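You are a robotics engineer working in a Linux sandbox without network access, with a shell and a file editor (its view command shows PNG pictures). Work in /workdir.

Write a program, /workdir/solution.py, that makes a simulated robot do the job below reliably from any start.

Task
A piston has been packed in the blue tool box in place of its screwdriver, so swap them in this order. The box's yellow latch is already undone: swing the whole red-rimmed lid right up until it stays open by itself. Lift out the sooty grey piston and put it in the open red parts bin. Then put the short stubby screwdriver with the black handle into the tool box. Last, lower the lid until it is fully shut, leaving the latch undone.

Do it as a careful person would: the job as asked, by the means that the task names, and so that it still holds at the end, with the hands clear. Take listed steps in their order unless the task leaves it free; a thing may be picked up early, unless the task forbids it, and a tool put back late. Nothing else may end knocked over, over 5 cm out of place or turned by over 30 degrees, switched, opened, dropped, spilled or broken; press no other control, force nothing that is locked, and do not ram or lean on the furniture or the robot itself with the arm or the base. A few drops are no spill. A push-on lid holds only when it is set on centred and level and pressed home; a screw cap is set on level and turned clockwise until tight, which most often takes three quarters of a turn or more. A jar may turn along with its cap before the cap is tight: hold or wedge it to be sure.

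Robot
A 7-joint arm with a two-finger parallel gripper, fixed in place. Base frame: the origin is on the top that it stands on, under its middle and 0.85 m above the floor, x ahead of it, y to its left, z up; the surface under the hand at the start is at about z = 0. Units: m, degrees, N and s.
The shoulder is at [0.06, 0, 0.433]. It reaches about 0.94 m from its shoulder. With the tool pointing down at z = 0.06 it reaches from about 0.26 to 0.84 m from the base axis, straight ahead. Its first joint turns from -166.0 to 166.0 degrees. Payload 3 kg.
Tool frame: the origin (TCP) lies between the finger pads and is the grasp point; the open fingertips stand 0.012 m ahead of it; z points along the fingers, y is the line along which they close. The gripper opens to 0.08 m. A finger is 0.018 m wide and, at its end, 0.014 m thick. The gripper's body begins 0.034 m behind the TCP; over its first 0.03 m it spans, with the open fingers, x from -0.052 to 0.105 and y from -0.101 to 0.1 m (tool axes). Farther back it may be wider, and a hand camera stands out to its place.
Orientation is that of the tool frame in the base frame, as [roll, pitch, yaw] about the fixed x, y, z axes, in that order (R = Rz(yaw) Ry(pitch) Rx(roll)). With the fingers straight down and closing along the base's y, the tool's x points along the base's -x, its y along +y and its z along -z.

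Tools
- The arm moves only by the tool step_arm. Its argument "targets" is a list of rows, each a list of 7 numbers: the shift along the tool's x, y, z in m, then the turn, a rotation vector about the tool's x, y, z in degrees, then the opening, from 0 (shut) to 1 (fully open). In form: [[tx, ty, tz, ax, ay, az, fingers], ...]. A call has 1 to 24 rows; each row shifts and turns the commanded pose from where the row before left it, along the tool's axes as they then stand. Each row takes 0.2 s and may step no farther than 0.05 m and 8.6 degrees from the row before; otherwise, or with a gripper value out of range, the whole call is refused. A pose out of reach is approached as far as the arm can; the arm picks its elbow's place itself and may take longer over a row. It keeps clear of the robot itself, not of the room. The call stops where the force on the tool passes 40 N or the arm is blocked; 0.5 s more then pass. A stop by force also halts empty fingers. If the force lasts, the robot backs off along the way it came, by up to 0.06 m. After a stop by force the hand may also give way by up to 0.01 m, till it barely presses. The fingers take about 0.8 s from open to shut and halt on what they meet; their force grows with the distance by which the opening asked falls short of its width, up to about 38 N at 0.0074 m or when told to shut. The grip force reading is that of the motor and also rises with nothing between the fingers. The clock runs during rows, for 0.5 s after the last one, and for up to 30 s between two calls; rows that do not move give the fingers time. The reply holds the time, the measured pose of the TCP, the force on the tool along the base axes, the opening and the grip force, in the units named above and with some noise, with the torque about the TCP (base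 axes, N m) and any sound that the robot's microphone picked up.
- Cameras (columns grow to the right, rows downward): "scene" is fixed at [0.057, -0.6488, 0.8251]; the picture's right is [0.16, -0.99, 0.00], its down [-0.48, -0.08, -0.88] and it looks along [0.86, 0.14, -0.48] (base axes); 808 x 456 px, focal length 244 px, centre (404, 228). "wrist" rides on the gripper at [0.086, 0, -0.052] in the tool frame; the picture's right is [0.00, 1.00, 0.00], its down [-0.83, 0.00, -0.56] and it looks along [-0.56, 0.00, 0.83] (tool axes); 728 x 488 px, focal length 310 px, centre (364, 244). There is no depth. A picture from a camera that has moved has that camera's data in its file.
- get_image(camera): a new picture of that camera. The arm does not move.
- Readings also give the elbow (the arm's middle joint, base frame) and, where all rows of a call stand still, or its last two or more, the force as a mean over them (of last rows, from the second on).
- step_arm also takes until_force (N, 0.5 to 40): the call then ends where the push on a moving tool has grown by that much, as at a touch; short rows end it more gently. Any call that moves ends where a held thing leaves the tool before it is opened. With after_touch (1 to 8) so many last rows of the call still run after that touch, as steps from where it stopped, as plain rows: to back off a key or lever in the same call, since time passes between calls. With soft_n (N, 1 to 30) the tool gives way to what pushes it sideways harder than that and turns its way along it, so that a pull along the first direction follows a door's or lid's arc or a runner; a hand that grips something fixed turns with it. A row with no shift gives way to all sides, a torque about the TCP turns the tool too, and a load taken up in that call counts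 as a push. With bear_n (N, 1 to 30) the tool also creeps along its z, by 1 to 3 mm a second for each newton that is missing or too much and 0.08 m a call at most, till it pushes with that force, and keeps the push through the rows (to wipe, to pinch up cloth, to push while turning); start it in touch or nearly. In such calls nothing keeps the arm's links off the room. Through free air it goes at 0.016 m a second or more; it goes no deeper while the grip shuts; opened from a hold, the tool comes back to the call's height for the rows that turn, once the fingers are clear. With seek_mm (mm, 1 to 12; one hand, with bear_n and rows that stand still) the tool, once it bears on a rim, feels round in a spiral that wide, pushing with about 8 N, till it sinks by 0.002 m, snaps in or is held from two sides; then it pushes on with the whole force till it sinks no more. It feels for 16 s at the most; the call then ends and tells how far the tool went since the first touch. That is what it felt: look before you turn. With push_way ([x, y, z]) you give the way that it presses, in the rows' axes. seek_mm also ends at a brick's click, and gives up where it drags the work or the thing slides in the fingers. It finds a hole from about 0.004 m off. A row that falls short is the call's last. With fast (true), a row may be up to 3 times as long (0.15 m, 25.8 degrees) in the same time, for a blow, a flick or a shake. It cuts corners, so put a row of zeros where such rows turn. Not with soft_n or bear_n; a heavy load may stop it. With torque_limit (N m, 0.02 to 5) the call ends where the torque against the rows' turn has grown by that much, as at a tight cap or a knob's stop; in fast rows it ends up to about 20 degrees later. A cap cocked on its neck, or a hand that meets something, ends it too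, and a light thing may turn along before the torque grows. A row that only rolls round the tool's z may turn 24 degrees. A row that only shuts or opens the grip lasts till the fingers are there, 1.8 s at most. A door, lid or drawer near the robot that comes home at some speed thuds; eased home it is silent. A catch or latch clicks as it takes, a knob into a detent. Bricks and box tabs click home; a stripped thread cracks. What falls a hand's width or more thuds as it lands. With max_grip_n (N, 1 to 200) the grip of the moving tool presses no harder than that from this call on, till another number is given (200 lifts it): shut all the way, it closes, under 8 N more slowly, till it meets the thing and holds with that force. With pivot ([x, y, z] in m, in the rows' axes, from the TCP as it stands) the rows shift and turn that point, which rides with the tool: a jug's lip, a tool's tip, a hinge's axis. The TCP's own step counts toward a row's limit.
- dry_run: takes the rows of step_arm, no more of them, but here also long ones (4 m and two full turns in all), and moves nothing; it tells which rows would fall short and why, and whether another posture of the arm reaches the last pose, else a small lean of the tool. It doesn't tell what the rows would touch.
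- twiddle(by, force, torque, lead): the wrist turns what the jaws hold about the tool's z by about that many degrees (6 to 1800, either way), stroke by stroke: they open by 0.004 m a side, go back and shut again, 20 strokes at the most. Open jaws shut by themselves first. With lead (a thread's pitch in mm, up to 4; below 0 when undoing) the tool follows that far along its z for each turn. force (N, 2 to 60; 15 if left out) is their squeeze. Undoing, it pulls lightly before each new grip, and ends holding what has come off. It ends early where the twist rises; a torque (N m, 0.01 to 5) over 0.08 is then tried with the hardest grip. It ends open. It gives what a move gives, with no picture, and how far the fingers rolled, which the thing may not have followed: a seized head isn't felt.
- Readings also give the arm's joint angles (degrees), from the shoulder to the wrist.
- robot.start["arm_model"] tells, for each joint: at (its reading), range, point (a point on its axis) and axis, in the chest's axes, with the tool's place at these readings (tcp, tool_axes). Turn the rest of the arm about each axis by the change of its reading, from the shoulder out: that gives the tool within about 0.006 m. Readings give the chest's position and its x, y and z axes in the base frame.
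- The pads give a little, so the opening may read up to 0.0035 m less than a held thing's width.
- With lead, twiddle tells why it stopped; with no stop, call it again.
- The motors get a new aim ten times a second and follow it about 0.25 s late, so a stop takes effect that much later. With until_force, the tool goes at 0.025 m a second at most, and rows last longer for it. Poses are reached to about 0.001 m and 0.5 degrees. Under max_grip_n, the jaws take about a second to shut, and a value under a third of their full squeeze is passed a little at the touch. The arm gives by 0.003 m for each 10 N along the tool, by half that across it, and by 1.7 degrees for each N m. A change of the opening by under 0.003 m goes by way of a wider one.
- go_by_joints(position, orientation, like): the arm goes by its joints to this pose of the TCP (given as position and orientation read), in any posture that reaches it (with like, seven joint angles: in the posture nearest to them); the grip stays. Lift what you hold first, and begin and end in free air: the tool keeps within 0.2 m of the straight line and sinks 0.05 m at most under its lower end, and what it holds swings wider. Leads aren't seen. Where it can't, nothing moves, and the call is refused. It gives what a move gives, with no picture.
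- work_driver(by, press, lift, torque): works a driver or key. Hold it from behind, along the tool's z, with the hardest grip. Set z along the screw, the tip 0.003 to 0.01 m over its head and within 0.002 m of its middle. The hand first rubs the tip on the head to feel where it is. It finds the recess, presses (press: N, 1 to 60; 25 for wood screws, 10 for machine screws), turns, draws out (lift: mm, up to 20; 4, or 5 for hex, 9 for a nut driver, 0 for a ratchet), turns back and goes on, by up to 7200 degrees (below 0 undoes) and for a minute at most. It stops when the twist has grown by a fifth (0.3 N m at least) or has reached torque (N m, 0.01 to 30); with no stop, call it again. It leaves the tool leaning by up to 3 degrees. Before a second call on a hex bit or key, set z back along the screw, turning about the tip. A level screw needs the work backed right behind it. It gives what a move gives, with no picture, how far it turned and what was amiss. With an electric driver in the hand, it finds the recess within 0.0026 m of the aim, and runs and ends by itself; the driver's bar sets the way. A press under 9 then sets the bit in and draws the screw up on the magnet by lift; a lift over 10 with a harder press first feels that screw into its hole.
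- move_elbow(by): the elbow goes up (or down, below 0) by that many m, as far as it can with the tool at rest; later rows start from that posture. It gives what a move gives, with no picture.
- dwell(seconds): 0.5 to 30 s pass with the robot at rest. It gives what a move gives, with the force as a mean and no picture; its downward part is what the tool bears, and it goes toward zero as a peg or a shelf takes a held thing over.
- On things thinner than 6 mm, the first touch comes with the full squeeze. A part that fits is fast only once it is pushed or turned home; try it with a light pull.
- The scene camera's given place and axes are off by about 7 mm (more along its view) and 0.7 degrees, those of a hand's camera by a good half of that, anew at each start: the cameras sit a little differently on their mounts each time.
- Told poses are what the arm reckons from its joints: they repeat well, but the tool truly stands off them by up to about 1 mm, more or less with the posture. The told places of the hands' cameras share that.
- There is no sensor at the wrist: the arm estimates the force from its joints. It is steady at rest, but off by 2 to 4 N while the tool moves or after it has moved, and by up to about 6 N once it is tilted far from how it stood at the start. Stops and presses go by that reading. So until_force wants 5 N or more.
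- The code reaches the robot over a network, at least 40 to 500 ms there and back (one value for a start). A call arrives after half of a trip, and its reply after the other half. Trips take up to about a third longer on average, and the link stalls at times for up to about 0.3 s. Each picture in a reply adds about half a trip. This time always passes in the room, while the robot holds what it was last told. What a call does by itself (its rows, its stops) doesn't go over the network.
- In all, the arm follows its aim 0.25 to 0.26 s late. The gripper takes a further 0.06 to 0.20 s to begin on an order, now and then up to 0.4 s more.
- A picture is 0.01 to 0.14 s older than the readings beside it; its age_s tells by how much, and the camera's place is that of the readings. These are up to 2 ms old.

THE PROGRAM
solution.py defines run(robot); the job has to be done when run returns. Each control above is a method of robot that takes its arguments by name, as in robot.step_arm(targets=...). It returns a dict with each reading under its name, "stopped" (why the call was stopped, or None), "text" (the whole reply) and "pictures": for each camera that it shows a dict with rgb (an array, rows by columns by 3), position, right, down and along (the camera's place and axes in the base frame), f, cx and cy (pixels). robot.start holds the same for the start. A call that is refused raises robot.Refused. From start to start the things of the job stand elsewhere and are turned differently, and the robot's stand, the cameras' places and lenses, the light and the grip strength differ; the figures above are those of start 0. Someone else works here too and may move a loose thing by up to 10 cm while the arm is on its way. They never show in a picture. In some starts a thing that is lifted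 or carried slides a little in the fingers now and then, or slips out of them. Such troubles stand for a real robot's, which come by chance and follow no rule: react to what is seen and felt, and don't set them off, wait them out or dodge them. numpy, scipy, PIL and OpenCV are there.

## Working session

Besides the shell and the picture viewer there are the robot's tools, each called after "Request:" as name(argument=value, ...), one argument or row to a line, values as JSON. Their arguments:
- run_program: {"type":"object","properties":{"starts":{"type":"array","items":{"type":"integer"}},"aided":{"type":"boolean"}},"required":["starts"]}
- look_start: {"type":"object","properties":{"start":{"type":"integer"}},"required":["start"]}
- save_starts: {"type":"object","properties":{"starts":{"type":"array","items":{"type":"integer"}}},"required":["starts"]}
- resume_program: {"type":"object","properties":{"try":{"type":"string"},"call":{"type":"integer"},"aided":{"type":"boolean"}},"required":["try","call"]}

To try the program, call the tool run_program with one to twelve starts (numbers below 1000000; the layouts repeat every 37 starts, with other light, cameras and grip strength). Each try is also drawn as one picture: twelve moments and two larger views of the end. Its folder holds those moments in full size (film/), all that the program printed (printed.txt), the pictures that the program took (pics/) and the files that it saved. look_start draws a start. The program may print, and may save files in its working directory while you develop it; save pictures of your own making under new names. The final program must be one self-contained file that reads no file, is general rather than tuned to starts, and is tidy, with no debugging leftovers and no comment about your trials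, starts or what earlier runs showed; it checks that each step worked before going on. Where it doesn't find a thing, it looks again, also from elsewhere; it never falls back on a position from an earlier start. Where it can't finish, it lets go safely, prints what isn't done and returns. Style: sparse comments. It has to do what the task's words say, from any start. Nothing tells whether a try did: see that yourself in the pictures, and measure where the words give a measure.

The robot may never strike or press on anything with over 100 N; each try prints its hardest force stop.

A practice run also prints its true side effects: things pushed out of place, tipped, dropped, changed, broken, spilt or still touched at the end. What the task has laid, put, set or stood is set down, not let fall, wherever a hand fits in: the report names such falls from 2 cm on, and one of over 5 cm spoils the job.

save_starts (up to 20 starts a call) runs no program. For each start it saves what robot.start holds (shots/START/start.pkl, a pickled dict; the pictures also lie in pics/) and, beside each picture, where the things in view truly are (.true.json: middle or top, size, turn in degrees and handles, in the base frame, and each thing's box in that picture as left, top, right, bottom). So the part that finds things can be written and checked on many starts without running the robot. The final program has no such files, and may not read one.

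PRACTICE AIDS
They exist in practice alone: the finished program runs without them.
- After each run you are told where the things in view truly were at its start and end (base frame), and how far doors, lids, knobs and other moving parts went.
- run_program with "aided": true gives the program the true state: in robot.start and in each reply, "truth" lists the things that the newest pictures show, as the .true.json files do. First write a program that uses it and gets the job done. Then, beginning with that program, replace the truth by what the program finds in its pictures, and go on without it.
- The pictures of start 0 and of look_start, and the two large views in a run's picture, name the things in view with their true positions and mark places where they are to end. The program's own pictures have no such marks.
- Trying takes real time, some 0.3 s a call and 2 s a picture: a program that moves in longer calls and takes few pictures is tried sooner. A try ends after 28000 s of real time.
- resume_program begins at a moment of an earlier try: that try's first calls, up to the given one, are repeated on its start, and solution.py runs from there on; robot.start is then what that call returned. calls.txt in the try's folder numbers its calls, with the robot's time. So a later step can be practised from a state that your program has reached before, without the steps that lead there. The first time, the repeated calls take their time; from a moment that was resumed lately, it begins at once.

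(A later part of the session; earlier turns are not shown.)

```bash
cd /workdir && cat src/a_geom.py src/a2_shapes.py src/b_arm.py
```

```text
"""Swap the piston in the tool box for the stubby screwdriver."""
import collections
import functools
import itertools

import cv2
import numpy as np
from scipy.optimize import least_squares
from scipy.spatial.transform import Rotation

X, Y, Z = np.eye(3)
DOWN = np.diag([-1.0, 1.0, -1.0])
FULL_OPENING = 0.08


class Failed(Exception):
    """The job cannot be finished."""


class Setback(Exception):
    """A move did not go as planned; look and try again."""


# ---------------------------------------------------------------- geometry

def norm(v):
    return np.linalg.norm(v, axis=-1)


def unit(v):
    v = np.asarray(v, float)
    return v / np.maximum(norm(v), 1e-9)[..., None]


def dot(a, b):
    return (a * b).sum(-1)


def wrap(degrees):
    return (degrees + 180) % 360 - 180


def heading(v):
    return np.degrees(np.arctan2(v[..., 1], v[..., 0]))


def angle_about(axis, a, b):
    return np.degrees(np.arctan2(dot(np.cross(a, b), axis), dot(a, b)))


def turn(rotvec):
    return Rotation.from_rotvec(np.radians(rotvec)).as_matrix()


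def rotvec(matrix):
    return np.degrees(Rotation.from_matrix(matrix).as_rotvec())


def pose(place=(0, 0, 0), axes=np.eye(3)):
    place, axes = np.asarray(place, float), np.asarray(axes, float)
    T = np.zeros(np.broadcast_shapes(place.shape[:-1], axes.shape[:-2]) + (4, 4))
    T[..., :3, :3], T[..., :3, 3], T[..., 3, 3] = axes, place, 1
    return T


def flat(x, y, yaw, z=0.0):
    c, s = np.cos(np.radians(yaw)), np.sin(np.radians(yaw))
    return np.array([[c, -s, 0, x], [s, c, 0, y], [0, 0, 1, z], [0, 0, 0, 1.0]])


def at(T):
    return T[..., :3, 3]


def shifted(T, by):
    return pose(at(T) + by, T[..., :3, :3])


def apply(T, points):
    return np.asarray(points) @ np.swapaxes(T[..., :3, :3], -1, -2) + (at(T) if T.ndim == 2 else at(T)[:, None])


def inv(T):
    return np.linalg.inv(T)


def hand_axes(yaw, lean=(0, 0, 0)):
    """Fingers down, spun by yaw, then leant by a level rotation vector."""
    return turn(lean) @ turn(np.multiply.outer(yaw, Z)) @ DOWN


def yaw_and_lean(T):
    along = T[:3, 2]
    lean = unit(np.cross(-Z, along)) * np.degrees(np.arccos(np.clip(-along[2], -1, 1)))
    return heading(-turn(-lean) @ T[:3, 0]), lean


# ---------------------------------------------------------------- the arm

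SHOULDER = np.array([0.06, 0.0, 0.433])
UPPER_ARM, FOREARM, ELBOW_OFFSET, WRIST_OFFSET, HAND_LENGTH = 0.316, 0.384, 0.0825, 0.088, 0.207
JOINT_LOW = np.array([-164, -99, -164, 6, -164, 4, -209])
JOINT_HIGH = np.array([164, 99, 164, 174, 164, 179, 119])


class Posture:
    """Elbow-up inverse kinematics for a stack of tool poses."""

    def __init__(self, T, swivel=0.0):
        T = T.reshape(-1, 4, 4)
        upper, lower = np.hypot(UPPER_ARM, ELBOW_OFFSET), np.hypot(FOREARM, ELBOW_OFFSET)
        swivel = np.radians(np.broadcast_to(swivel, len(T)))[:, None]
        tool = T[:, :3, 2]
        flange = at(T) - HAND_LENGTH * tool
        forearm = unit(flange - SHOULDER)
        for _ in range(8):
            out = unit(forearm - tool * dot(forearm, tool)[:, None])
            wrist = flange - WRIST_OFFSET * out
            span = norm(wrist - SHOULDER)[:, None]
            line = (wrist - SHOULDER) / span
            level = unit(np.cross(Z, line))
            elbow_axis = level * np.cos(swivel) + np.cross(line, level) * np.sin(swivel)
            up = np.cross(line, elbow_axis)
            bend = np.arccos(np.clip((lower**2 + span**2 - upper**2) / (2 * lower * span), -1, 1))
            bend += np.arctan2(ELBOW_OFFSET, FOREARM)
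            forearm = line * np.cos(bend) - up * np.sin(bend)
        rise = np.arccos(np.clip((upper**2 + span**2 - lower**2) / (2 * upper * span), -1, 1))
        rise += np.arctan2(ELBOW_OFFSET, UPPER_ARM)
        upper_arm = line * np.cos(rise) + up * np.sin(rise)
        shoulder_axis = unit(np.cross(Z, upper_arm))
        shoulder_axis *= np.where(dot(shoulder_axis, level) < 0, -1, 1)[:, None]
        self.wrist, self.forearm, self.wrist_axis = wrist, forearm, np.cross(out, tool)
        self.joints = np.stack([
            angle_about(Z, Y, shoulder_axis), angle_about(shoulder_axis, Z, upper_arm),
            angle_about(upper_arm, shoulder_axis, elbow_axis), angle_about(elbow_axis, upper_arm, forearm) % 360,
            angle_about(forearm, elbow_axis, self.wrist_axis), angle_about(self.wrist_axis, forearm, tool),
            wrap(angle_about(tool, self.wrist_axis, T[:, :3, 1]) + 45) - 45], 1)
        slack = upper + lower - span[:, 0]
        joint_room = np.minimum(self.joints - JOINT_LOW, JOINT_HIGH - self.joints).min(1)
        # Below zero the pose is out of reach; from one on it is comfortable.
        self.ease = np.minimum((slack - 0.004) / 0.004, (joint_room - 4) / 6)


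# ---------------------------------------------------------------- shapes of the things, in m

def corners(low, high):
    return np.array(list(itertools.product(*zip(low, high))), float)


def revolve(*profile):
    """Points on rings, given as (x, radius), round the x axis."""
    angles = np.linspace(0, 2 * np.pi, 20, endpoint=False)
    return np.array([(x, r * np.cos(a), r * np.sin(a)) for x, r in profile for a in angles])


HAND_CAMERA = np.array([0.086, 0, -0.052])
FINGER_PARTS = [((-0.01, -0.001, -0.009), (0.01, 0.015, 0.012)), ((-0.011, 0.008, -0.018), (0.011, 0.022, -0.008)),
                ((-0.012, 0.012, -0.037), (0.012, 0.027, -0.017))]

# The box's y points from the latch to the hinge, the bin's from its low front to its back.
FLOOR, BOX_RIM, LID_OPEN, LATCH_WIDTH = 0.004, 0.088, 100.0, 0.05
HINGE = pose((0, 0.073, 0.089))
BOX_HULL = np.vstack([corners((-0.1205, -0.063, 0.07), (0.1205, 0.071, BOX_RIM)),
                      corners((-0.11, -0.052, 0), (0.11, 0.06, 0.07))])
LID_SLAB = (-0.122, -0.068, 0.089), (0.122, 0.073, 0.125)
LATCH_SLAB = (-0.046, -0.117, 0.096), (0.004, -0.066, 0.109)
BIN_SIZE, BIN_FRONT = (0.075, 0.1175, 0.125), 0.065
BIN_HULL = corners((-0.075, -0.1175, 0), BIN_SIZE)
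BOX_HOLLOW, BIN_HOLLOW = ((-0.115, -0.058), (0.115, 0.065)), ((-0.071, -0.113), (0.071, 0.113))


def lid_frame(box, angle):
    return box @ HINGE @ pose(axes=turn(-angle * X)) @ inv(HINGE)


class Thing:
    """A grey thing that is round about its x axis; its origin is where it is gripped."""

    def __init__(self, name, profiles, rests):
        self.name, self.rests = name, rests
        self.parts = [revolve(*profile) for profile in profiles]
        self.points = np.vstack(self.parts)
        self.middle = (self.points.min(0) + self.points.max(0)) / 2
        self.radius, self.width = norm(self.points).max(), np.ptp(self.points[:, 1])

    def covers(self, rest, x, y, margin):
        if stands(rest):
            return np.hypot(x, y) < self.points[:, 1].max() + margin
        spans = [(part.min(0) - margin, part.max(0) + margin) for part in self.parts]
        return np.any([within(x, y, low[0], high[0], low[1], high[1]) for low, high in spans], 0)


def stands(T):
    return abs(T[2, 0]) > 0.7


PISTON = Thing("piston", [[(-0.0235, 0.02), (0, 0.02), (0.0235, 0.02)]],
               [(pose(0.0235 * Z, turn(-90 * Y)), [0]), (pose(0.02 * Z), np.arange(0, 180, 15))])
DRIVER = Thing("screwdriver",
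               [[(-0.0215, 0.008), (-0.018, 0.0135), (-0.012, 0.0165), (0.004, 0.0165), (0.024, 0.014), (0.029, 0.012)],
                [(x, 0.003) for x in np.linspace(0.029, 0.068, 6)] + [(0.073, 0.001)]],
               [(pose(0.0165 * Z), np.arange(0, 360, 10))])


class Arm:
    """Turns absolute tool poses into the robot's relative rows."""

    def __init__(self, robot):
        self.robot = robot
        self.read(robot.start)
        self.aim = self.pose
        self.fingers = 0.0 if robot.start["grip_force"] > 3 else min(1.0, self.width / FULL_OPENING)

    def read(self, reply):
        self.reply = reply
        self.pose = pose(reply["position"], Rotation.from_euler("xyz", reply["orientation"], degrees=True).as_matrix())
        self.width = reply["grip_width"]
        self.force = np.array(reply["wrist_force"])
        self.joints = np.array(reply["joint angles"])

    def follow(self, poses, step=0.04, spin=8.0, **options):
        """Go through the poses; False if the arm stopped or fell short."""
        rows, ends, last = [], [], self.aim
        for goal in poses:
            shift, twist = at(goal) - at(last), rotvec(last[:3, :3].T @ goal[:3, :3])
            count = int(max(1, np.ceil(norm(shift) / step), np.ceil(norm(twist) / spin)))
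            for _ in range(count):
                rows.append([*(shift / count @ last[:3, :3]).tolist(), *(twist / count).tolist(), float(self.fingers)])
                last = pose(at(last) + shift / count, last[:3, :3] @ turn(twist / count))
                ends.append(last)
        for first in range(0, len(rows), 24):
            self.read(self.robot.step_arm(targets=rows[first:first + 24], **options))
            self.aim = ends[first:first + 24][-1]
            miss = inv(self.aim) @ self.pose
            if (self.reply["stopped"] or "out of reach" in self.reply["text"]
                    or norm(at(miss)) > 0.012 or norm(rotvec(miss[:3, :3])) > 5):
                LOG('STOP', self.reply["text"], *at(miss))
                self.aim = self.pose
                return False
        return True

    def move(self, goal, **options):
        return self.follow([goal], **options)

    def grip(self, opening, **options):
        self.fingers = float(np.clip(opening / FULL_OPENING, 0, 1))
        self.follow([self.aim, self.aim], **options)

    def sweep(self, goal):
        """Poses on a straight way to the goal, spinning the way that the last joint allows."""
        (yaw0, lean0), (yaw1, lean1) = yaw_and_lean(self.aim), yaw_and_lean(goal)
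        bearing0, bearing1 = heading(at(self.aim) - SHOULDER), heading(at(goal) - SHOULDER)
        near0, near1 = bearing0 - self.joints[6], bearing1 - Posture(goal).joints[0, 6]
        yaw0, yaw1 = near0 + wrap(yaw0 - near0), near1 + wrap(yaw1 - near1)
        shift = at(goal) - at(self.aim)
        t = np.linspace(0, 1, int(max(norm(shift) / 0.025, (abs(yaw1 - yaw0) + norm(lean1 - lean0)) / 7.9)) + 2)
        return pose(at(self.aim) + np.outer(t, shift),
                    hand_axes(yaw0 + t * (yaw1 - yaw0), lean0 + np.outer(t, lean1 - lean0)))

    def swivel(self):
        angles = np.arange(-90.0, 91.0)
        joints = Posture(np.repeat([self.pose], len(angles), 0), angles).joints
        return angles[norm(joints - self.joints).argmin()]

    def set_elbow(self, swivel=0.0):
        """Swings the elbow in short steps, so that the tool stays where it is."""
        now = self.swivel()
        angles = Rotation.from_matrix(self.aim[:3, :3]).as_euler("xyz", degrees=True)
        for step in np.linspace(now, swivel, int((abs(swivel - now) + 15) / 20) + 1)[1:]:
            try:
                self.read(self.robot.go_by_joints(position=at(self.aim).tolist(), orientation=angles.tolist(),
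                                                  like=Posture(self.aim, step).joints[0].tolist()))
            except self.robot.Refused:
                LOG('elbow refused')
                return
            LOG('elbow', now, step, self.swivel())
            if self.reply["stopped"]:
                self.aim = self.pose
                return
```

```bash
cd /workdir && cat src/e_plan.py
```

```text
# ---------------------------------------------------------------- room for the arm

def edge_points(half):
    ends = corners(-half, half)
    return np.vstack([np.linspace(a, b, int(norm(b - a) / 0.009) + 2)
                      for a, b in itertools.combinations(ends, 2) if (a != b).sum() == 1])


class Blocks:
    """A union of cuboids, each given as (frame, one corner, the opposite corner)."""

    def __init__(self, blocks):
        frames = np.array([T @ pose(np.add(a, b) / 2) for T, a, b in blocks])
        halves = np.array([np.abs(np.subtract(a, b)) / 2 for _, a, b in blocks])
        self.corners = np.vstack([apply(T, corners(-half, half)) for T, half in zip(frames, halves)])
        self.edges = np.vstack([apply(T, edge_points(half)) for T, half in zip(frames, halves)])
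        self.to_local = inv(frames)[:, :3].swapaxes(0, 1).reshape(-1, 4).astype(np.float32)
        self.halves = halves.T[..., None].astype(np.float32)

    def gap(self, points):
        local = self.to_local[:, :3] @ points.reshape(-1, 3).T.astype(np.float32) + self.to_local[:, 3:]
        out = np.abs(local).reshape(*self.halves.shape[:2], -1) - self.halves
        gaps = np.sqrt((np.maximum(out, 0) ** 2).sum(0)) + np.minimum(out.max(0), 0)
        return gaps.min(0).reshape(points.shape[:-1])


@functools.lru_cache(None)
def hand_blocks(opening):
    level = np.eye(4)
    fingers = [(flat(0, 0, yaw) @ pose(opening / 2 * Y), *part) for yaw in (0, 180) for part in FINGER_PARTS]
    return Blocks(fingers + [
        (level, (-0.023, -0.102, -0.055), (0.023, 0.102, -0.034)),
        (level, (-0.027, -0.102, -0.075), (0.027, 0.102, -0.055)),
        (level, (-0.032, -0.102, -0.105), (0.032, 0.102, -0.075)),
        (level, (-0.03, -0.092, -0.14), (0.03, 0.0, -0.105)),
        (level, (-0.053, -0.017, -0.083), (-0.02, 0.017, -0.047)),
        (pose((0.093, 0, -0.068), turn(-34 * Y)), (-0.0135, -0.0135, -0.0135), (0.0135, 0.0135, 0.0135)),
        (pose((0.053, 0, -0.079), turn(-23.5 * Y)), (-0.03, -0.007, -0.013), (0.03, 0.007, 0.0))])


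def box_blocks(box, lid_angle):
    lid = lid_frame(box, lid_angle)
    walls = [(box @ flat(0, 0.004, yaw) @ pose((0, out, BOX_RIM), turn(-6 * X)), (-long, -0.006, -BOX_RIM), (long, 0, 0))
             for yaw, out, long in ((0, 0.067, 0.121), (90, 0.121, 0.067), (180, 0.067, 0.121), (270, 0.121, 0.067))]
    return walls + [(lid, (-0.126, -0.08, 0.086), (0.126, 0.073, 0.135)), (lid, (-0.05, -0.121, 0.092), (0.008, -0.066, 0.113))]


def bin_blocks(T):
    w, n, h = BIN_SIZE
    blocks = [(T, (-w, -n, 0), (w, 0.004 - n, BIN_FRONT)), (T, (-w, n - 0.004, 0), (w, n, h)),
              (T, (-w, 0.102, 0), (w, n, 0.112))]
    for side in (1, -1):
        blocks += [(T, (side * w, -n, 0), (side * (w - 0.004), n, h)), (T, (side * w, -n, 0), (side * 0.062, 0.004 - n, h))]
    return blocks


def inset(T, hollow, points):
    """How far inside the walls of the box or bin the points lie."""
    local = apply(inv(T), points)[..., :2]
    return np.minimum(local - hollow[0], hollow[1] - local).min(-1)


# Balls round the wrist and forearm: offsets along the wrist's axis and the forearm, and the radius.
WRIST_BALLS = np.array([(0, 0, 0.056), (0.04, 0, 0.054), (0.08, 0, 0.053), (0.088, -0.05, 0.04), (0.08, -0.11, 0.04),
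                        (0.03, -0.07, 0.05), (0.02, -0.14, 0.055), (0.05, -0.18, 0.05), (0, -0.22, 0.06)])
FLANGE_BALLS = np.array([(-0.125, 0.048), (-0.16, 0.048), (-0.2, 0.048), (-0.25, 0.05)])
HEADROOM = 0.605  # a shelf hangs over the bench
BALL_RADII = np.concatenate([WRIST_BALLS[:, 2], FLANGE_BALLS[:, 1]])


class Clutter:
    """How high unknown things may stand: space is free where bare bench was seen through it."""
    CELL, HALF = 0.01, 0.7

    def __init__(self, middle):
        self.grid = level_grid(middle, self.HALF, self.CELL, 0.0)
        self.heights = np.full(self.grid.shape[:2], HEADROOM, np.float32)

    def carve(self, view, bare):
        bare = cv2.erode(cv2.morphologyEx(bare * view.clear, cv2.MORPH_CLOSE, disc(2)), disc(3))
        for z in np.arange(0, 0.26, 0.02):
            free = view.sample(bare, self.grid + z * Z) > 0.9
            self.heights[free] = np.minimum(self.heights[free], z)

    def pixels(self, points):
        return (points - self.grid[0, 0])[..., :2] / self.CELL


class Room:
    """The obstacles at one moment, and what it costs to put the tool among them."""

    def __init__(self, box, lid_angle, parts_bin, clutter, places):
        self.box, self.bin, self.clutter = box, parts_bin, clutter
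        self.solid = Blocks(box_blocks(box, lid_angle) + bin_blocks(parts_bin))
        self.loose = np.vstack([apply(T, thing.points) for thing, T in places.items()] + [-Z])
        self.edges = self.solid.edges[self.solid.edges[:, 2] > 0.02]
        known = (self.inset(clutter.grid) > -0.025) | (apply(inv(box), clutter.grid)[..., 1] < -0.1)
        for T in places.values():
            known |= norm(clutter.grid - at(T)) < 0.05
        self.heights = clutter.heights * ~known

    def inset(self, points):
        return np.maximum(inset(self.box, BOX_HOLLOW, points), inset(self.bin, BIN_HOLLOW, points))

    def floor(self, points):
        return FLOOR * (self.inset(points) > 0)

    def check(self, poses, swivel, opening, held=None):
        """For each pose: the posture, the gaps left at several parts, and how far it dips into unseen space."""
        posture, hand = Posture(poses, swivel), hand_blocks(round(opening, 3))
        balls = np.hstack([
            posture.wrist[:, None] + WRIST_BALLS[:, :2] @ np.stack([posture.wrist_axis, posture.forearm], 1),
            apply(poses, np.outer(FLANGE_BALLS[:, 0], Z))])
        tips = apply(poses, hand.corners)
        gaps = [self.solid.gap(tips).min(1), (self.solid.gap(balls) - BALL_RADII).min(1) - 0.008,
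                2 * (tips[..., 2].min(1) - self.floor(at(poses))) + 0.001,
                10 * (HEADROOM - (balls[..., 2] + BALL_RADII)[:, [0, 2, -1]].max(1))]
        for points in (self.edges, self.loose):
            local = apply(inv(poses), points)
            near = (np.abs(local - (0.028, 0, -0.064)) < (0.115, 0.135, 0.11)).all(-1)
            gap = np.full(near.shape, 0.03)
            if near.any():
                gap[near] = hand.gap(local[near])
            gaps.append(gap.min(1))
        if held is not None:
            load = apply(poses, held[::3])
            gaps.append(self.solid.gap(load).min(1) + 0.002)
            tips = np.hstack([tips, load])
        lowest = np.hstack([tips, balls - np.outer(BALL_RADII, Z)])
        dip = ramp(lookup(self.heights, self.clutter.pixels(lowest)) - lowest[..., 2], 0, 0.03)
        return posture, np.stack(gaps, 1), (dip * (0.1 + np.exp(-lowest[..., 2] / 0.1))).sum(1)

    def cost(self, poses, swivel, opening, held=None, margin=0.008):
        """A price for each pose, and a fault that is above zero where the pose is not possible."""
        posture, gaps, dip = self.check(poses, swivel, opening, held)
        price = 4 * (ramp(gaps, margin, 0) ** 2).sum(1) + ramp(posture.ease, 1, 0) ** 2 + 0.3 * dip
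        return np.array([price, np.maximum(0, -posture.ease) + np.maximum(0, 0.002 - gaps).sum(1) / 0.004])

    def visit_cost(self, poses, swivel, opening, held=None):
        """The price and fault of going down to each pose and coming away again."""
        way = [poses] + [hover(poses, rise) for rise in (0, 0.035, 0.075, HOVER)]
        price, fault = self.cost(np.vstack(way), np.tile(swivel, len(way)), opening, held).reshape(2, len(way), -1).max(1)
        return price + 0.15 * (swivel != 0) + (swivel / 60) ** 2, fault + np.maximum(0, -Posture(way[-1]).ease)


# ---------------------------------------------------------------- choosing poses

HOVER, LOOKOUT_HEIGHT = 0.12, 0.31
Plan = collections.namedtuple("Plan", "pose swivel opening price")


def hover(T, rise=HOVER):
    """The pose drawn back along the fingers and then raised."""
    return shifted(T @ pose(-0.018 * Z), rise * Z)


def search(cost, poses, opening, reach):
    """Improves each pose at random, with the elbow's swivel, and keeps the best; None if none is possible."""
    price, fault = cost(poses, np.zeros(len(poses)))
    poses = poses[np.argsort(price + 15 * fault)[:12]]
    random, swivels = np.random.default_rng(0), np.zeros(len(poses))
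    for scale in np.geomspace(1, 0.06, 24):
        tries = max(24, 160 // len(poses))
        steps = scale * random.normal(size=(len(poses) * tries, 7))
        steps *= (random.random(steps.shape) < 0.6) * random.uniform(0.3, 1.3, (len(steps), 1))
        steps[::tries] = 0
        poses, swivels = np.repeat(poses, tries, 0), np.repeat(swivels, tries) + 30 * steps[:, 6]
        poses = pose(at(poses) + reach * steps[:, :3], poses[:, :3, :3] @ turn(12 * steps[:, 3:6]))
        swivels = np.clip(swivels, -55, 55) * (np.abs(swivels) > 6)
        price, fault = cost(poses, swivels)
        total = price + 15 * fault + 2 * (fault > 0) / scale
        best = total.reshape(-1, tries).argmin(1) + np.arange(0, len(total), tries)
        best = best[total[best].argsort()][:max(2, int(0.8 * len(best)))]
        poses, swivels = poses[best], swivels[best]
    LOG('  search', price[best[0]], fault[best[0]], swivels[0], *at(poses[0]), yaw_and_lean(poses[0])[0], *yaw_and_lean(poses[0])[1][:2])
    return None if fault[best[0]] > 0 else Plan(poses[0], swivels[0], opening, price[best[0]])


def slant(sine):
    return np.degrees(np.arcsin(np.clip(sine, -1, 1)))


def excess(value, low, high):
    return np.abs(value - np.clip(value, low, high))


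def seeds(places, yaws):
    """Poses at these places, leant outward as far as the reach asks."""
    found = []
    for place, yaw in itertools.product(places, yaws):
        out = (place - SHOULDER) * [1, 1, 0]
        lean = np.clip(400 * (norm(out) - 0.3 * place[2] - 0.76), 0, 32)
        found.append(pose(place, hand_axes(yaw, lean * np.cross(unit(out), Z))))
    return np.array(found)


def on_shaft(along):
    return along > 0.035


def plan_grip(room, thing, place, span, opening):
    """A grip across the thing; `span` is the least, best and greatest place along its axis."""
    upright, (low, along, high) = stands(place), span
    play = (0.003, 0.012 if opening == FULL_OPENING else 0.004, 0.004)
    shortfall = 0.003 if on_shaft(along) else 0.007

    def cost(poses, swivel):
        local = inv(poses) @ place
        axis = local[:, :3, 0]
        slide = -dot(at(local), axis)
        off = at(local) + slide[:, None] * axis
        askew, pitch = slant(axis[:, 1]), slant(axis[:, 0] if upright else axis[:, 2])
        if thing is PISTON and not upright:
            askew = 0.7 * ((askew + 45) % 90 - 45)
        price, fault = room.visit_cost(poses, swivel, opening)
        price += ((off / play) ** 2).sum(1) + ((slide - along) / 0.005) ** 2 + (askew / 12) ** 2 + (pitch / 15) ** 2
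        # The screwdriver only fits into the box with its tip away from the hand camera.
        price += 2.0 * (thing is DRIVER) * (axis[:, 0] > 0)
        fault += (excess(slide, low, high) + excess(norm(off[:, ::2]), 0, shortfall)) / 0.003 + excess(askew, -32, 32) / 10
        return price, fault

    yaw = heading(room.box[:3, 0] if upright else place[:3, 0])
    yaws = yaw + (np.arange(0, 360, 30) if upright else np.add.outer([0, 180], [-20, 0, 0, 20]).ravel())
    return search(cost, seeds([apply(place, along * X) + 0.002 * Z], yaws), opening, 0.007)


def plan_rake(room, place, out):
    """A pose with one open fingertip as far behind the thing, along `out`, as the arm reaches."""
    fingertips = [(0, 0.046, 0.012), (0, -0.046, 0.012)]

    def cost(poses, swivel):
        tips = apply(poses, fingertips) - at(place)
        tip = tips[np.arange(len(tips)), (tips @ out).argmax(1)]
        behind, aside = tip @ out, tip @ np.cross(Z, out)
        price, fault = room.visit_cost(poses, swivel, FULL_OPENING)
        price += ((behind - 0.032) / 0.008) ** 2 + (tip[:, 2] / 0.008) ** 2 + (aside / 0.004) ** 2
        return price, fault + (excess(behind, 0.004, 1) + excess(tip[:, 2], -1, 0.028)) / 0.003

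    return search(cost, seeds([at(place) - 0.02 * out + 0.02 * Z], range(0, 360, 15)), FULL_OPENING, 0.007)


def settled(hold, thing):
    """The thing's pose in the hand once the closing fingers have centred and squared it."""
    axis = hold[:3, 0]
    square = np.sign(axis[1]) * Y if thing is PISTON and abs(axis[1]) > 0.7 else unit(axis * [1, 0, 1])
    slide = -at(hold) @ axis
    twist = turn(unit(np.cross(axis, square)) * slant(norm(np.cross(axis, square))))
    return pose((at(hold) + slide * (axis - square)) * [1, 0, 1], twist @ hold[:3, :3])


def fall(thing, places, floor):
    """How far the thing would sink if it were let go at these places."""
    return apply(places, [0 * X, thing.middle])[..., 2].max(1) - floor - thing.rests[0][0][2, 3]


def plan_release(room, thing, hold, opening, starts, wish):
    """A pose that sets the held thing down gently; `wish` gives the price and fault of where it ends."""
    held = apply(hold, thing.points)

    def cost(poses, swivel):
        floor = room.floor(at(poses))
        gap = apply(poses, held)[..., 2].min(1) - floor
        drop = fall(thing, poses @ hold, floor)
        price, fault = np.add(room.visit_cost(poses, swivel, opening, held), wish(poses @ hold))
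        return (price + (np.abs(gap) + drop) / 0.012 + 4 * ramp(drop, 0.012, 0.02),
                fault + excess(gap, -0.001, 1) / 0.003 + excess(drop, -1, 0.046) / 0.01)

    return search(cost, starts, opening, 0.014)


def plan_way(room, sweep, swivels, opening, held):
    """The straight sweep, raised and bent round obstacles no more than needed."""
    start, goal = sweep[0], sweep[-1]
    aside = np.outer(np.sin(np.linspace(0, np.pi, len(sweep))), np.cross(Z, at(goal) - at(start)))
    steps = np.linspace(0, 1, 5)[:, None]
    best = np.inf, None
    for height, bend in itertools.product(np.arange(0.05, 0.32, 0.025), (0, -0.2, 0.2, -0.45, 0.45)):
        way = shifted(sweep, bend * aside)
        way[:, 2, 3] = np.maximum(way[:, 2, 3], height)
        poses = np.vstack([shifted(start, steps * (at(way[0]) - at(start))), way,
                           shifted(goal, steps * (at(way[-1]) - at(goal)))])
        swivel = np.repeat([swivels[0], 0, swivels[1]], [len(steps), len(way), len(steps)])
        price, fault = room.cost(poses, swivel, opening, held, margin=0.028)
        price = price[len(steps):-len(steps)]
        total = price.max() + price.mean() + 15 * fault.sum() + way[:, 2, 3].mean() / 0.1 + abs(bend)
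        if total < best[0]:
            best = total, way
    LOG('  way', best[0], best[1][:, 2, 3].max())
    return best[1]


def plan_lookout(room, now, point):
    """A pose that puts the hand camera as nearly over the point as reach and obstacles allow."""
    spins, short = np.array(list(itertools.product(range(-180, 180, 15), (0, 0.05, 0.1)))).T
    axes = hand_axes(yaw_and_lean(now)[0] + spins) @ turn(np.outer(21 - 120 * short, Y))
    out = (point - axes @ HAND_CAMERA + short[:, None] * axes[..., 0] - SHOULDER) * [1, 1, 0]
    reach = np.clip(norm(out), 0.3, 0.76 + 0.2 * dot(axes[..., 2], unit(out)))
    poses = pose(SHOULDER * [1, 1, 0] + unit(out) * reach[:, None] + LOOKOUT_HEIGHT * Z, axes)
    price, fault = room.cost(poses, 0, FULL_OPENING, margin=0.035)
    return poses[np.argmin(price + 99 * fault + (np.abs(norm(out) - reach) + short) / 0.05 + np.abs(spins) / 90)]
```

```bash
cd /workdir && cat src/f_job.py
```

```text
# ---------------------------------------------------------------- the job

LATCH_GRIP = pose((-0.021, -0.1, 0.101), hand_axes(90, 48 * X))
BOX_LOOKOUT = pose((0, -0.02, 0.3), hand_axes(90, -16 * X))
TOUR = [(0.32, 0, 0), (0.28, 0.2, 0), (0.1, 0.22, 0), (-0.12, 0.18, 0), (-0.18, -0.05, 0), (0.1, -0.1, 0)]
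TOUCH = 8


class Job:
    def __init__(self, robot):
        self.robot, self.arm = robot, Arm(robot)
        self.mount = np.eye(4)
        self.box = self.bin = self.bench = self.clutter = None
        self.lid = 0.0
        self.places, self.last_seen = {}, {}
        self.held = self.hold = self.held_width = None

    # -- what is known

    def room(self, lid=None):
        parts_bin = pose(9 * X) if self.bin is None else self.bin
        return Room(self.box, self.lid if lid is None else lid, parts_bin, self.clutter, self.places)

    def load(self):
        return apply(self.hold, self.held.points) if self.held else None

    def lid_hull(self):
        return apply(lid_frame(self.box, self.lid), corners(*LID_SLAB))

    def home(self, thing):
        return (self.bin, BIN_HOLLOW) if thing is PISTON else (self.box, BOX_HOLLOW)

    # -- moving

    def go(self, poses, **options):
        """Follows the poses and checks the hold; False if the arm stopped early."""
        done = self.arm.follow(poses, **options)
        if self.held and not done:
            self.arm.read(self.robot.dwell(seconds=1.0))
        if self.held and self.arm.width < 0.5 * self.held_width:
            self.last_seen[self.held], self.held = at(self.arm.pose) * [1, 1, 0], None
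            raise Setback("a thing slipped out of the fingers")
        return done

    def must_go(self, poses, **options):
        if not self.go(poses, **options):
            raise Setback("the arm was stopped")

    def travel(self, goal, swivel=0.0):
        way = self.arm.sweep(goal)
        if self.clutter:
            way = plan_way(self.room(), way, (self.arm.swivel(), swivel), self.arm.width, self.load())
        if norm(at(way[0]) - at(self.arm.aim)) > 0.001:
            self.must_go(way[:1], step=0.02)
        if len(way) > 3:
            self.arm.set_elbow(0.0)
        self.must_go(way[1:])
        self.arm.set_elbow(swivel)
        if norm(at(way[-1]) - at(goal)) > 0.001:
            self.must_go([goal], step=0.02)

    def lower(self, goal):
        """Goes down to the goal by feel; returns by how much it stopped short."""
        if self.go([hover(goal, 0)], step=0.01, until_force=TOUCH):
            self.go([goal], step=0.002, until_force=TOUCH)
        LOG('lowered', *(at(self.arm.pose) - at(goal)), *self.arm.force)
        return norm(at(self.arm.pose) - at(goal))

    def come_away(self, rise=0.025):
        self.must_go([hover(self.arm.aim, 0), hover(self.arm.aim, rise)], step=0.007)

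    # -- looking

    def look(self):
        reply = self.robot.get_image(camera="wrist")
        view = View(reply["pictures"]["wrist"], self.arm.pose, self.arm.width, self.mount, self.load())
        SAVE(self, view, reply)
        if self.clutter:
            self.clutter.carve(view, self.bench.bare(view))
        return view

    def look_from(self, T):
        if not self.held:
            self.arm.fingers = 1.0
        self.travel(T)
        return self.look()

    def look_at(self, point):
        return self.look_from(plan_lookout(self.room(), self.arm.aim, point))

    def box_guesses(self):
        yield spot_shut_box(View(self.robot.start["pictures"]["scene"]))
        for bearing in (0, -45, 45):
            yield spot_shut_box(self.look_from(flat(0, 0, bearing) @ pose((0.42, 0, 0.36), hand_axes(0, 5 * Y))))

    def survey(self):
        for guess, match in self.box_guesses():
            LOG('guess', *at(guess), match)
            if match < 0.3 or not 0.3 < norm(at(guess)) < 0.7:
                continue
            ahead = flat(0, 0, heading(at(guess)))
            views = [self.look_from(ahead @ pose((norm(at(guess)), 0, 0.32), hand_axes(0, 22 * Y)))]
            box = find_shut_box(views)
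            if box is None:
                continue
            views += [self.look_from(T) for T in (ahead @ pose((0.68, 0.08, LOOKOUT_HEIGHT), hand_axes(0, 12 * Y)),
                                                  ahead @ pose((0.75, -0.02, LOOKOUT_HEIGHT), hand_axes(90, -12 * X)),
                                                  box @ BOX_LOOKOUT)]
            self.mount, support = find_mount(views, at(box))
            LOG('mount', support)
            for view in views:
                view.remount(self.mount)
            self.box = find_shut_box(views[-1:])
            if self.box is not None:
                break
        else:
            raise Failed("the tool box was not found")
        blockers = [self.lid_hull(), apply(self.box, BOX_HULL)]
        self.bench, self.clutter = Bench(views, self.box, blockers), Clutter(at(self.box))
        for view in views:
            self.clutter.carve(view, self.bench.bare(view))
        guess = find_bin(views, at(self.box), blockers)
        self.see_bin(apply(self.box, TOUR[1]) if guess is None else at(guess))
        self.last_seen = {PISTON: at(self.box), DRIVER: apply(self.box, TOUR[0])}
        self.recognise(DRIVER, views, at(self.box), 0.58)

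    def see_bin(self, near):
        blockers = [self.lid_hull(), apply(self.box, BOX_HULL)]
        for point in [near, *apply(self.box, TOUR)]:
            views = [self.look_at(point)]
            guess = find_bin(views, point, blockers)
            if guess is not None:
                aside = at(guess) + 0.1 * unit(at(self.box) - at(guess)) * (norm(at(guess) - point) < 0.06)
                found = find_bin(views + [self.look_at(aside)], point, blockers)
                if found is not None:
                    self.bin = found
                    return
        raise Failed("the parts bin was not found")

    def see_box(self):
        """Finds the box afresh, and whether its lid is open or shut."""
        for aside in ((0, 0, 0), (0, 0, 0), (0.08, -0.03, 0), (-0.08, -0.03, 0), (0, -0.08, 0), (0, 0, 0)):
            views = [self.look_from(self.box @ shifted(BOX_LOOKOUT, aside))]
            shut = find_shut_box(views)
            found = find_open_box(views, at(self.box)) if shut is None else shut
            if found is not None:
                moved = norm(at(found) - at(self.box))
                self.box, self.lid = found, LID_OPEN * (shut is None)
                LOG('box', *at(found), heading(found[:3, 0]), self.lid)
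                if moved < 0.02:
                    return
        raise Failed("the tool box was not seen with its lid right open or shut")

    def recognise(self, thing, views, near, half):
        """Notes the thing's place if these views show it beyond doubt."""
        def allowed(points):
            free = (norm(points - SHOULDER) < 1.05) & (apply(inv(self.box), points)[..., 1] < 0.38)
            for other, T in self.places.items():
                free &= (norm(points - at(T)) > 0.03) | (other is thing)
            return free

        found = find_grey(thing, views, self.bench, near, half, self.room().floor, [self.lid_hull()], allowed)
        self.places.pop(thing, None)
        if found and found[0][1] > 0.72:
            self.places[thing], self.last_seen[thing] = found[0][0], at(found[0][0])
        return thing in self.places

    def locate(self, thing):
        for aside in ((0, 0, 0), (0.05, -0.05, 0)):
            for point in [self.last_seen[thing], at(self.box), at(self.bin), *apply(self.box, TOUR)]:
                if self.recognise(thing, [self.look_at(point + aside)], point, 0.3):
                    return
        raise Failed(f"the {thing.name} was not found")

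    # -- the lid

    def set_lid(self, angle):
        for _ in range(4):
            self.see_box()
            if self.lid == angle:
                return
            try:
                self.swing_lid()
            except Setback:
                self.arm.grip(FULL_OPENING)
                self.go([self.arm.aim @ pose(-0.05 * Z)], step=0.015)
        raise Failed("the lid would not stay where it was put")

    def swing_lid(self):
        angles = np.linspace(LID_OPEN, 0.5, 48) if self.lid else np.linspace(0, LID_OPEN - 2, 25)
        arc = [lid_frame(self.box, angle) @ LATCH_GRIP for angle in angles]
        self.travel(arc[0] @ pose(-0.05 * Z))
        self.must_go(arc[:1], step=0.01, until_force=TOUCH)
        self.arm.grip(0, max_grip_n=12)
        if abs(self.arm.width - LATCH_WIDTH) > 0.006:
            raise Setback("the latch was missed")
        self.must_go(arc[1:])
        self.arm.grip(FULL_OPENING)
        self.must_go([arc[-1] @ pose(-0.05 * Z)], step=0.015)

    # -- picking up and setting down

    def choose_grip(self, thing, lid=None, high=False):
        place, room = self.places[thing], self.room(lid)
        if thing is DRIVER:
            handle, shaft = (-0.01, 0, 0.02), (0.041, 0.046, 0.066)
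            ways = [(handle, 0.06, 0), (handle, FULL_OPENING, 3), (shaft, 0.024, 4)]
        else:
            span = (0.005, 0.028 if high else 0.015, 0.028) if stands(place) else (-0.012, 0, 0.012)
            ways = [(span, 0.064, 0), (span, FULL_OPENING, 1)]
        best = None
        for span, opening, extra in ways:
            if best is None or best.price > extra + 1:
                plan = plan_grip(room, thing, place, span, opening)
                if plan and (best is None or plan.price + extra < best.price):
                    best = plan._replace(price=plan.price + extra)
        return best

    def approach(self, thing, plan):
        """Brings the open fingers to the thing, unless a last look shows that it lies otherwise than planned."""
        planned = self.places[thing]
        self.arm.fingers = 1.0
        self.travel(hover(plan.pose), plan.swivel)
        if not self.recognise(thing, [self.look()], at(planned), 0.16):
            return None
        place = self.places[thing]
        shift, turned = at(place) - at(planned), np.degrees(norm(place[:3, 0] - planned[:3, 0]))
        LOG('pick', thing.name, *shift, turned, *at(place), heading(place[:3, 0]))
        if norm(shift) > 0.004 or stands(place) != stands(planned) or (thing is DRIVER and turned > 5):
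            return None
        goal = shifted(plan.pose, shift) if thing is PISTON else place @ inv(planned) @ plan.pose
        self.arm.grip(plan.opening, max_grip_n=200)
        if self.lower(goal) > 0.005:
            raise Setback("the hand met something on its way down")
        return goal

    def pick(self, thing, plan):
        if self.approach(thing, plan) is None:
            return
        place = self.places[thing]
        self.arm.grip(0)
        del self.places[thing]
        hold = settled(inv(self.arm.pose) @ place, thing)
        LOG('gripped', self.arm.width, *at(hold), *hold[:3, 0], *self.arm.force)
        if self.arm.width < (0.001 if on_shaft(norm(at(hold))) else 0.02):
            raise Setback("the fingers closed on nothing")
        self.held, self.hold, self.held_width = thing, hold, self.arm.width
        self.clutter.heights[norm(self.clutter.grid - apply(place, thing.middle)) < 0.05] = 0
        self.come_away()

    def set_down(self, plan):
        """Lowers the held thing and lets go, provided that it would not fall far."""
        if self.lower(plan.pose) > 0.02:
            raise Setback("the hand met something on its way down")
        gap = apply(self.arm.pose, self.load())[:, 2].min() - self.room().floor(at(self.arm.pose))
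        if gap > 0.005 and not self.arm.reply["stopped"]:
            self.go([shifted(self.arm.aim, -min(gap, 0.009) * Z)], step=0.001, until_force=TOUCH)
            LOG('FEEL', gap, self.arm.pose[2, 3] - plan.pose[2, 3])
        thing, self.held = self.held, None
        self.last_seen[thing] = at(self.arm.pose @ self.hold)
        self.arm.grip(plan.opening)
        self.come_away()

    def plan_home(self, thing, hold, width):
        T, hollow = self.home(thing)
        yaw = heading(T[:3, 0])
        if thing is PISTON:
            inside = apply(T, [(x, y, 0.05) for x in (-0.03, 0.03) for y in (-0.05, -0.01)])
            over = apply(T, [(0, y, 0.095) for y in (-0.07, 0.07)])
            starts = np.vstack([seeds(inside, [yaw, yaw + 180]), seeds(over, yaw + np.arange(0, 360, 30))])
        else:
            starts = seeds(apply(T, [(0, y, 0.025) for y in (-0.022, -0.01, 0.01)]), [yaw + 85, yaw + 95])

        def wish(places):
            room_left = inset(T, hollow, apply(places, thing.points[::3])).min(1)
            return ramp(room_left, 0.015, 0) ** 2, excess(room_left, 0.004, 1) / 0.004

        return plan_release(self.room(LID_OPEN if thing is DRIVER else None), thing, hold, width + 0.016, starts, wish)

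    def put_home(self, plan):
        """Puts the held thing into the bin or box, unless a last look shows that this has moved."""
        self.travel(hover(plan.pose), plan.swivel)
        view, into_bin, (planned, _) = self.look(), self.held is PISTON, self.home(self.held)
        mask = unblocked(view, [self.lid_hull()] * into_bin)
        found, score = fit_edges([view], [mask], bin_edges if into_bin else open_box_edges, planned, 0.004, 2)
        change = inv(planned) @ found
        LOG('put', score, *at(change), heading(change[:3, 0]))
        if score < 0.42:
            return self.see_bin(at(self.bin)) if into_bin else self.see_box()
        self.set_down(plan._replace(pose=found @ inv(planned) @ plan.pose))

    def put_aside(self):
        """Lays the screwdriver on bare bench, where it can be gripped as the box needs it."""
        room, lid_open = self.room(), self.room(LID_OPEN)
        bare = cv2.distanceTransform((self.clutter.heights == 0).astype(np.uint8), cv2.DIST_L2, 5) * Clutter.CELL
        here = at(self.arm.pose) * [1, 1, 0]

        def wish(places):
            free = lookup(bare, self.clutter.pixels(apply(places, [-0.01 * X, 0.05 * X]))).min(1)
            grips = pose(at(places) * [1, 1, 0] + 0.018 * Z, hand_axes(heading(places[:, :3, 0])))
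            price, fault = lid_open.cost(shifted(grips, 0.006 * Z), 0, FULL_OPENING, margin=0.02)
            price += norm(at(places) - here) / 0.1 + 3 * ramp(free, 0.08, 0.03) ** 2
            price += 3 * ramp(Posture(grips).ease, 3, 0)
            return price, fault + excess(free, 0.03, 1) / 0.01

        spots = self.clutter.grid[::3, ::3][bare[::3, ::3] > 0.03]
        spots = spots[np.argsort(norm(spots - here) + 3 * excess(norm(spots - SHOULDER), 0, 0.85))[:24]]
        starts = [flat(x, y, yaw, 0.017) @ inv(self.hold) for x, y, _ in spots for yaw in range(0, 360, 20)]
        plan = starts and plan_release(room, DRIVER, self.hold, self.arm.width + 0.016, np.array(starts), wish)
        if not plan:
            raise Failed("there is no room to lay the screwdriver down")
        LOG("ASIDE")
        self.travel(hover(plan.pose, 0.025), plan.swivel)
        self.set_down(plan)

    def deliver(self):
        thing = self.held
        plan = self.plan_home(thing, self.hold, self.arm.width)
        if thing is DRIVER and not (self.lid and plan and plan.price < 2 and norm(at(self.hold)) < 0.008):
            self.put_aside()
        elif plan:
            self.put_home(plan)
        else:
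            raise Failed("the parts bin is out of reach")

    def rake(self, thing):
        """Draws a thing that is too far away to grip nearer with a fingertip."""
        place = self.places[thing]
        out = unit((at(place) - SHOULDER) * [1, 1, 0])
        plan = norm(at(place) - SHOULDER) > 0.9 and plan_rake(self.room(), place, out)
        if plan:
            LOG('RAKE', plan.price, *apply(inv(flat(*at(place)[:2], heading(out))) @ plan.pose, [(0, 0.046, 0.012), (0, -0.046, 0.012)]).ravel())
            goal = self.approach(thing, plan)
            if goal is not None:
                del self.places[thing]
                self.go([shifted(goal, -0.003 * Z)], step=0.001, until_force=TOUCH)
                self.go([shifted(self.arm.aim, -0.06 * out)], step=0.003, until_force=2 * TOUCH)
                self.must_go([shifted(self.arm.aim, 0.004 * out + 0.04 * Z)], step=0.005)
        return bool(plan)

    def fetch(self, thing):
        high = False
        if thing is PISTON:
            plan = self.plan_home(thing, pose(0.015 * Z, turn(90 * Y)), thing.width)
            high = plan is None or plan.price > 3
        plan = self.choose_grip(thing, LID_OPEN, high)
        if (plan is None or plan.price > 10) and self.rake(thing):
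            return
        if plan and thing is DRIVER and not self.lid:
            return self.set_lid(LID_OPEN)
        if not plan and inset(self.box, BOX_HOLLOW, at(self.places[thing])) < 0:
            plan = self.choose_grip(thing, 0, high)
            if plan and self.lid:
                self.set_lid(0)
        if not plan:
            raise Failed(f"the {thing.name} cannot be gripped where it lies")
        self.pick(thing, plan)

    def persist(self, thing, step):
        """Repeats the step, which returns True once nothing is left to do, through slips and stops."""
        for _ in range(24):
            try:
                if self.held:
                    self.deliver()
                    continue
                if thing not in self.places:
                    self.locate(thing)
                if step():
                    return
            except Setback as setback:
                LOG('SETBACK', str(setback))
                self.recover()
        raise Failed(f"the {thing.name} could not be brought to its place")

    def recover(self):
        self.places.clear()
        self.arm.move(shifted(self.arm.aim, max(0, 0.16 - self.arm.aim[2, 3]) * Z), step=0.015)

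    # -- the steps

    def make_room(self):
        """Moves the screwdriver first if the open lid would keep the hand from it."""
        def step():
            plan = self.choose_grip(DRIVER, LID_OPEN)
            if plan and plan.price < 4:
                return True
            now = self.choose_grip(DRIVER)
            if not now or (plan and plan.price < now.price + 3):
                return True
            self.pick(DRIVER, now)

        self.persist(DRIVER, step)

    def open_box(self):
        self.survey()
        self.make_room()
        self.set_lid(LID_OPEN)

    def bring(self, thing):
        def step():
            if inset(*self.home(thing), apply(self.places[thing], thing.points)).min() > -0.004:
                return True
            self.fetch(thing)

        self.persist(thing, step)

    def let_go(self):
        if self.held:
            self.arm.move(shifted(self.arm.aim, -self.arm.aim[2, 3] * Z), step=0.005, until_force=TOUCH)
        self.arm.grip(self.arm.width + 0.016)
        self.arm.move(shifted(self.arm.aim, max(0, LOOKOUT_HEIGHT - self.arm.aim[2, 3]) * Z), step=0.015)


def run(robot):
    job = Job(robot)
    steps = [("open the lid", job.open_box),
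             ("put the piston into the parts bin", lambda: job.bring(PISTON)),
             ("put the screwdriver into the tool box", lambda: job.bring(DRIVER)),
             ("shut the lid", lambda: job.set_lid(0))]
    for number, (_, step) in enumerate(steps):
        try:
            step()
        except (Failed, Setback, robot.Refused) as trouble:
            job.let_go()
            print(f"Stopped because {trouble}. Not done: " + "; ".join(name for name, _ in steps[number:]) + ".")
            return
```

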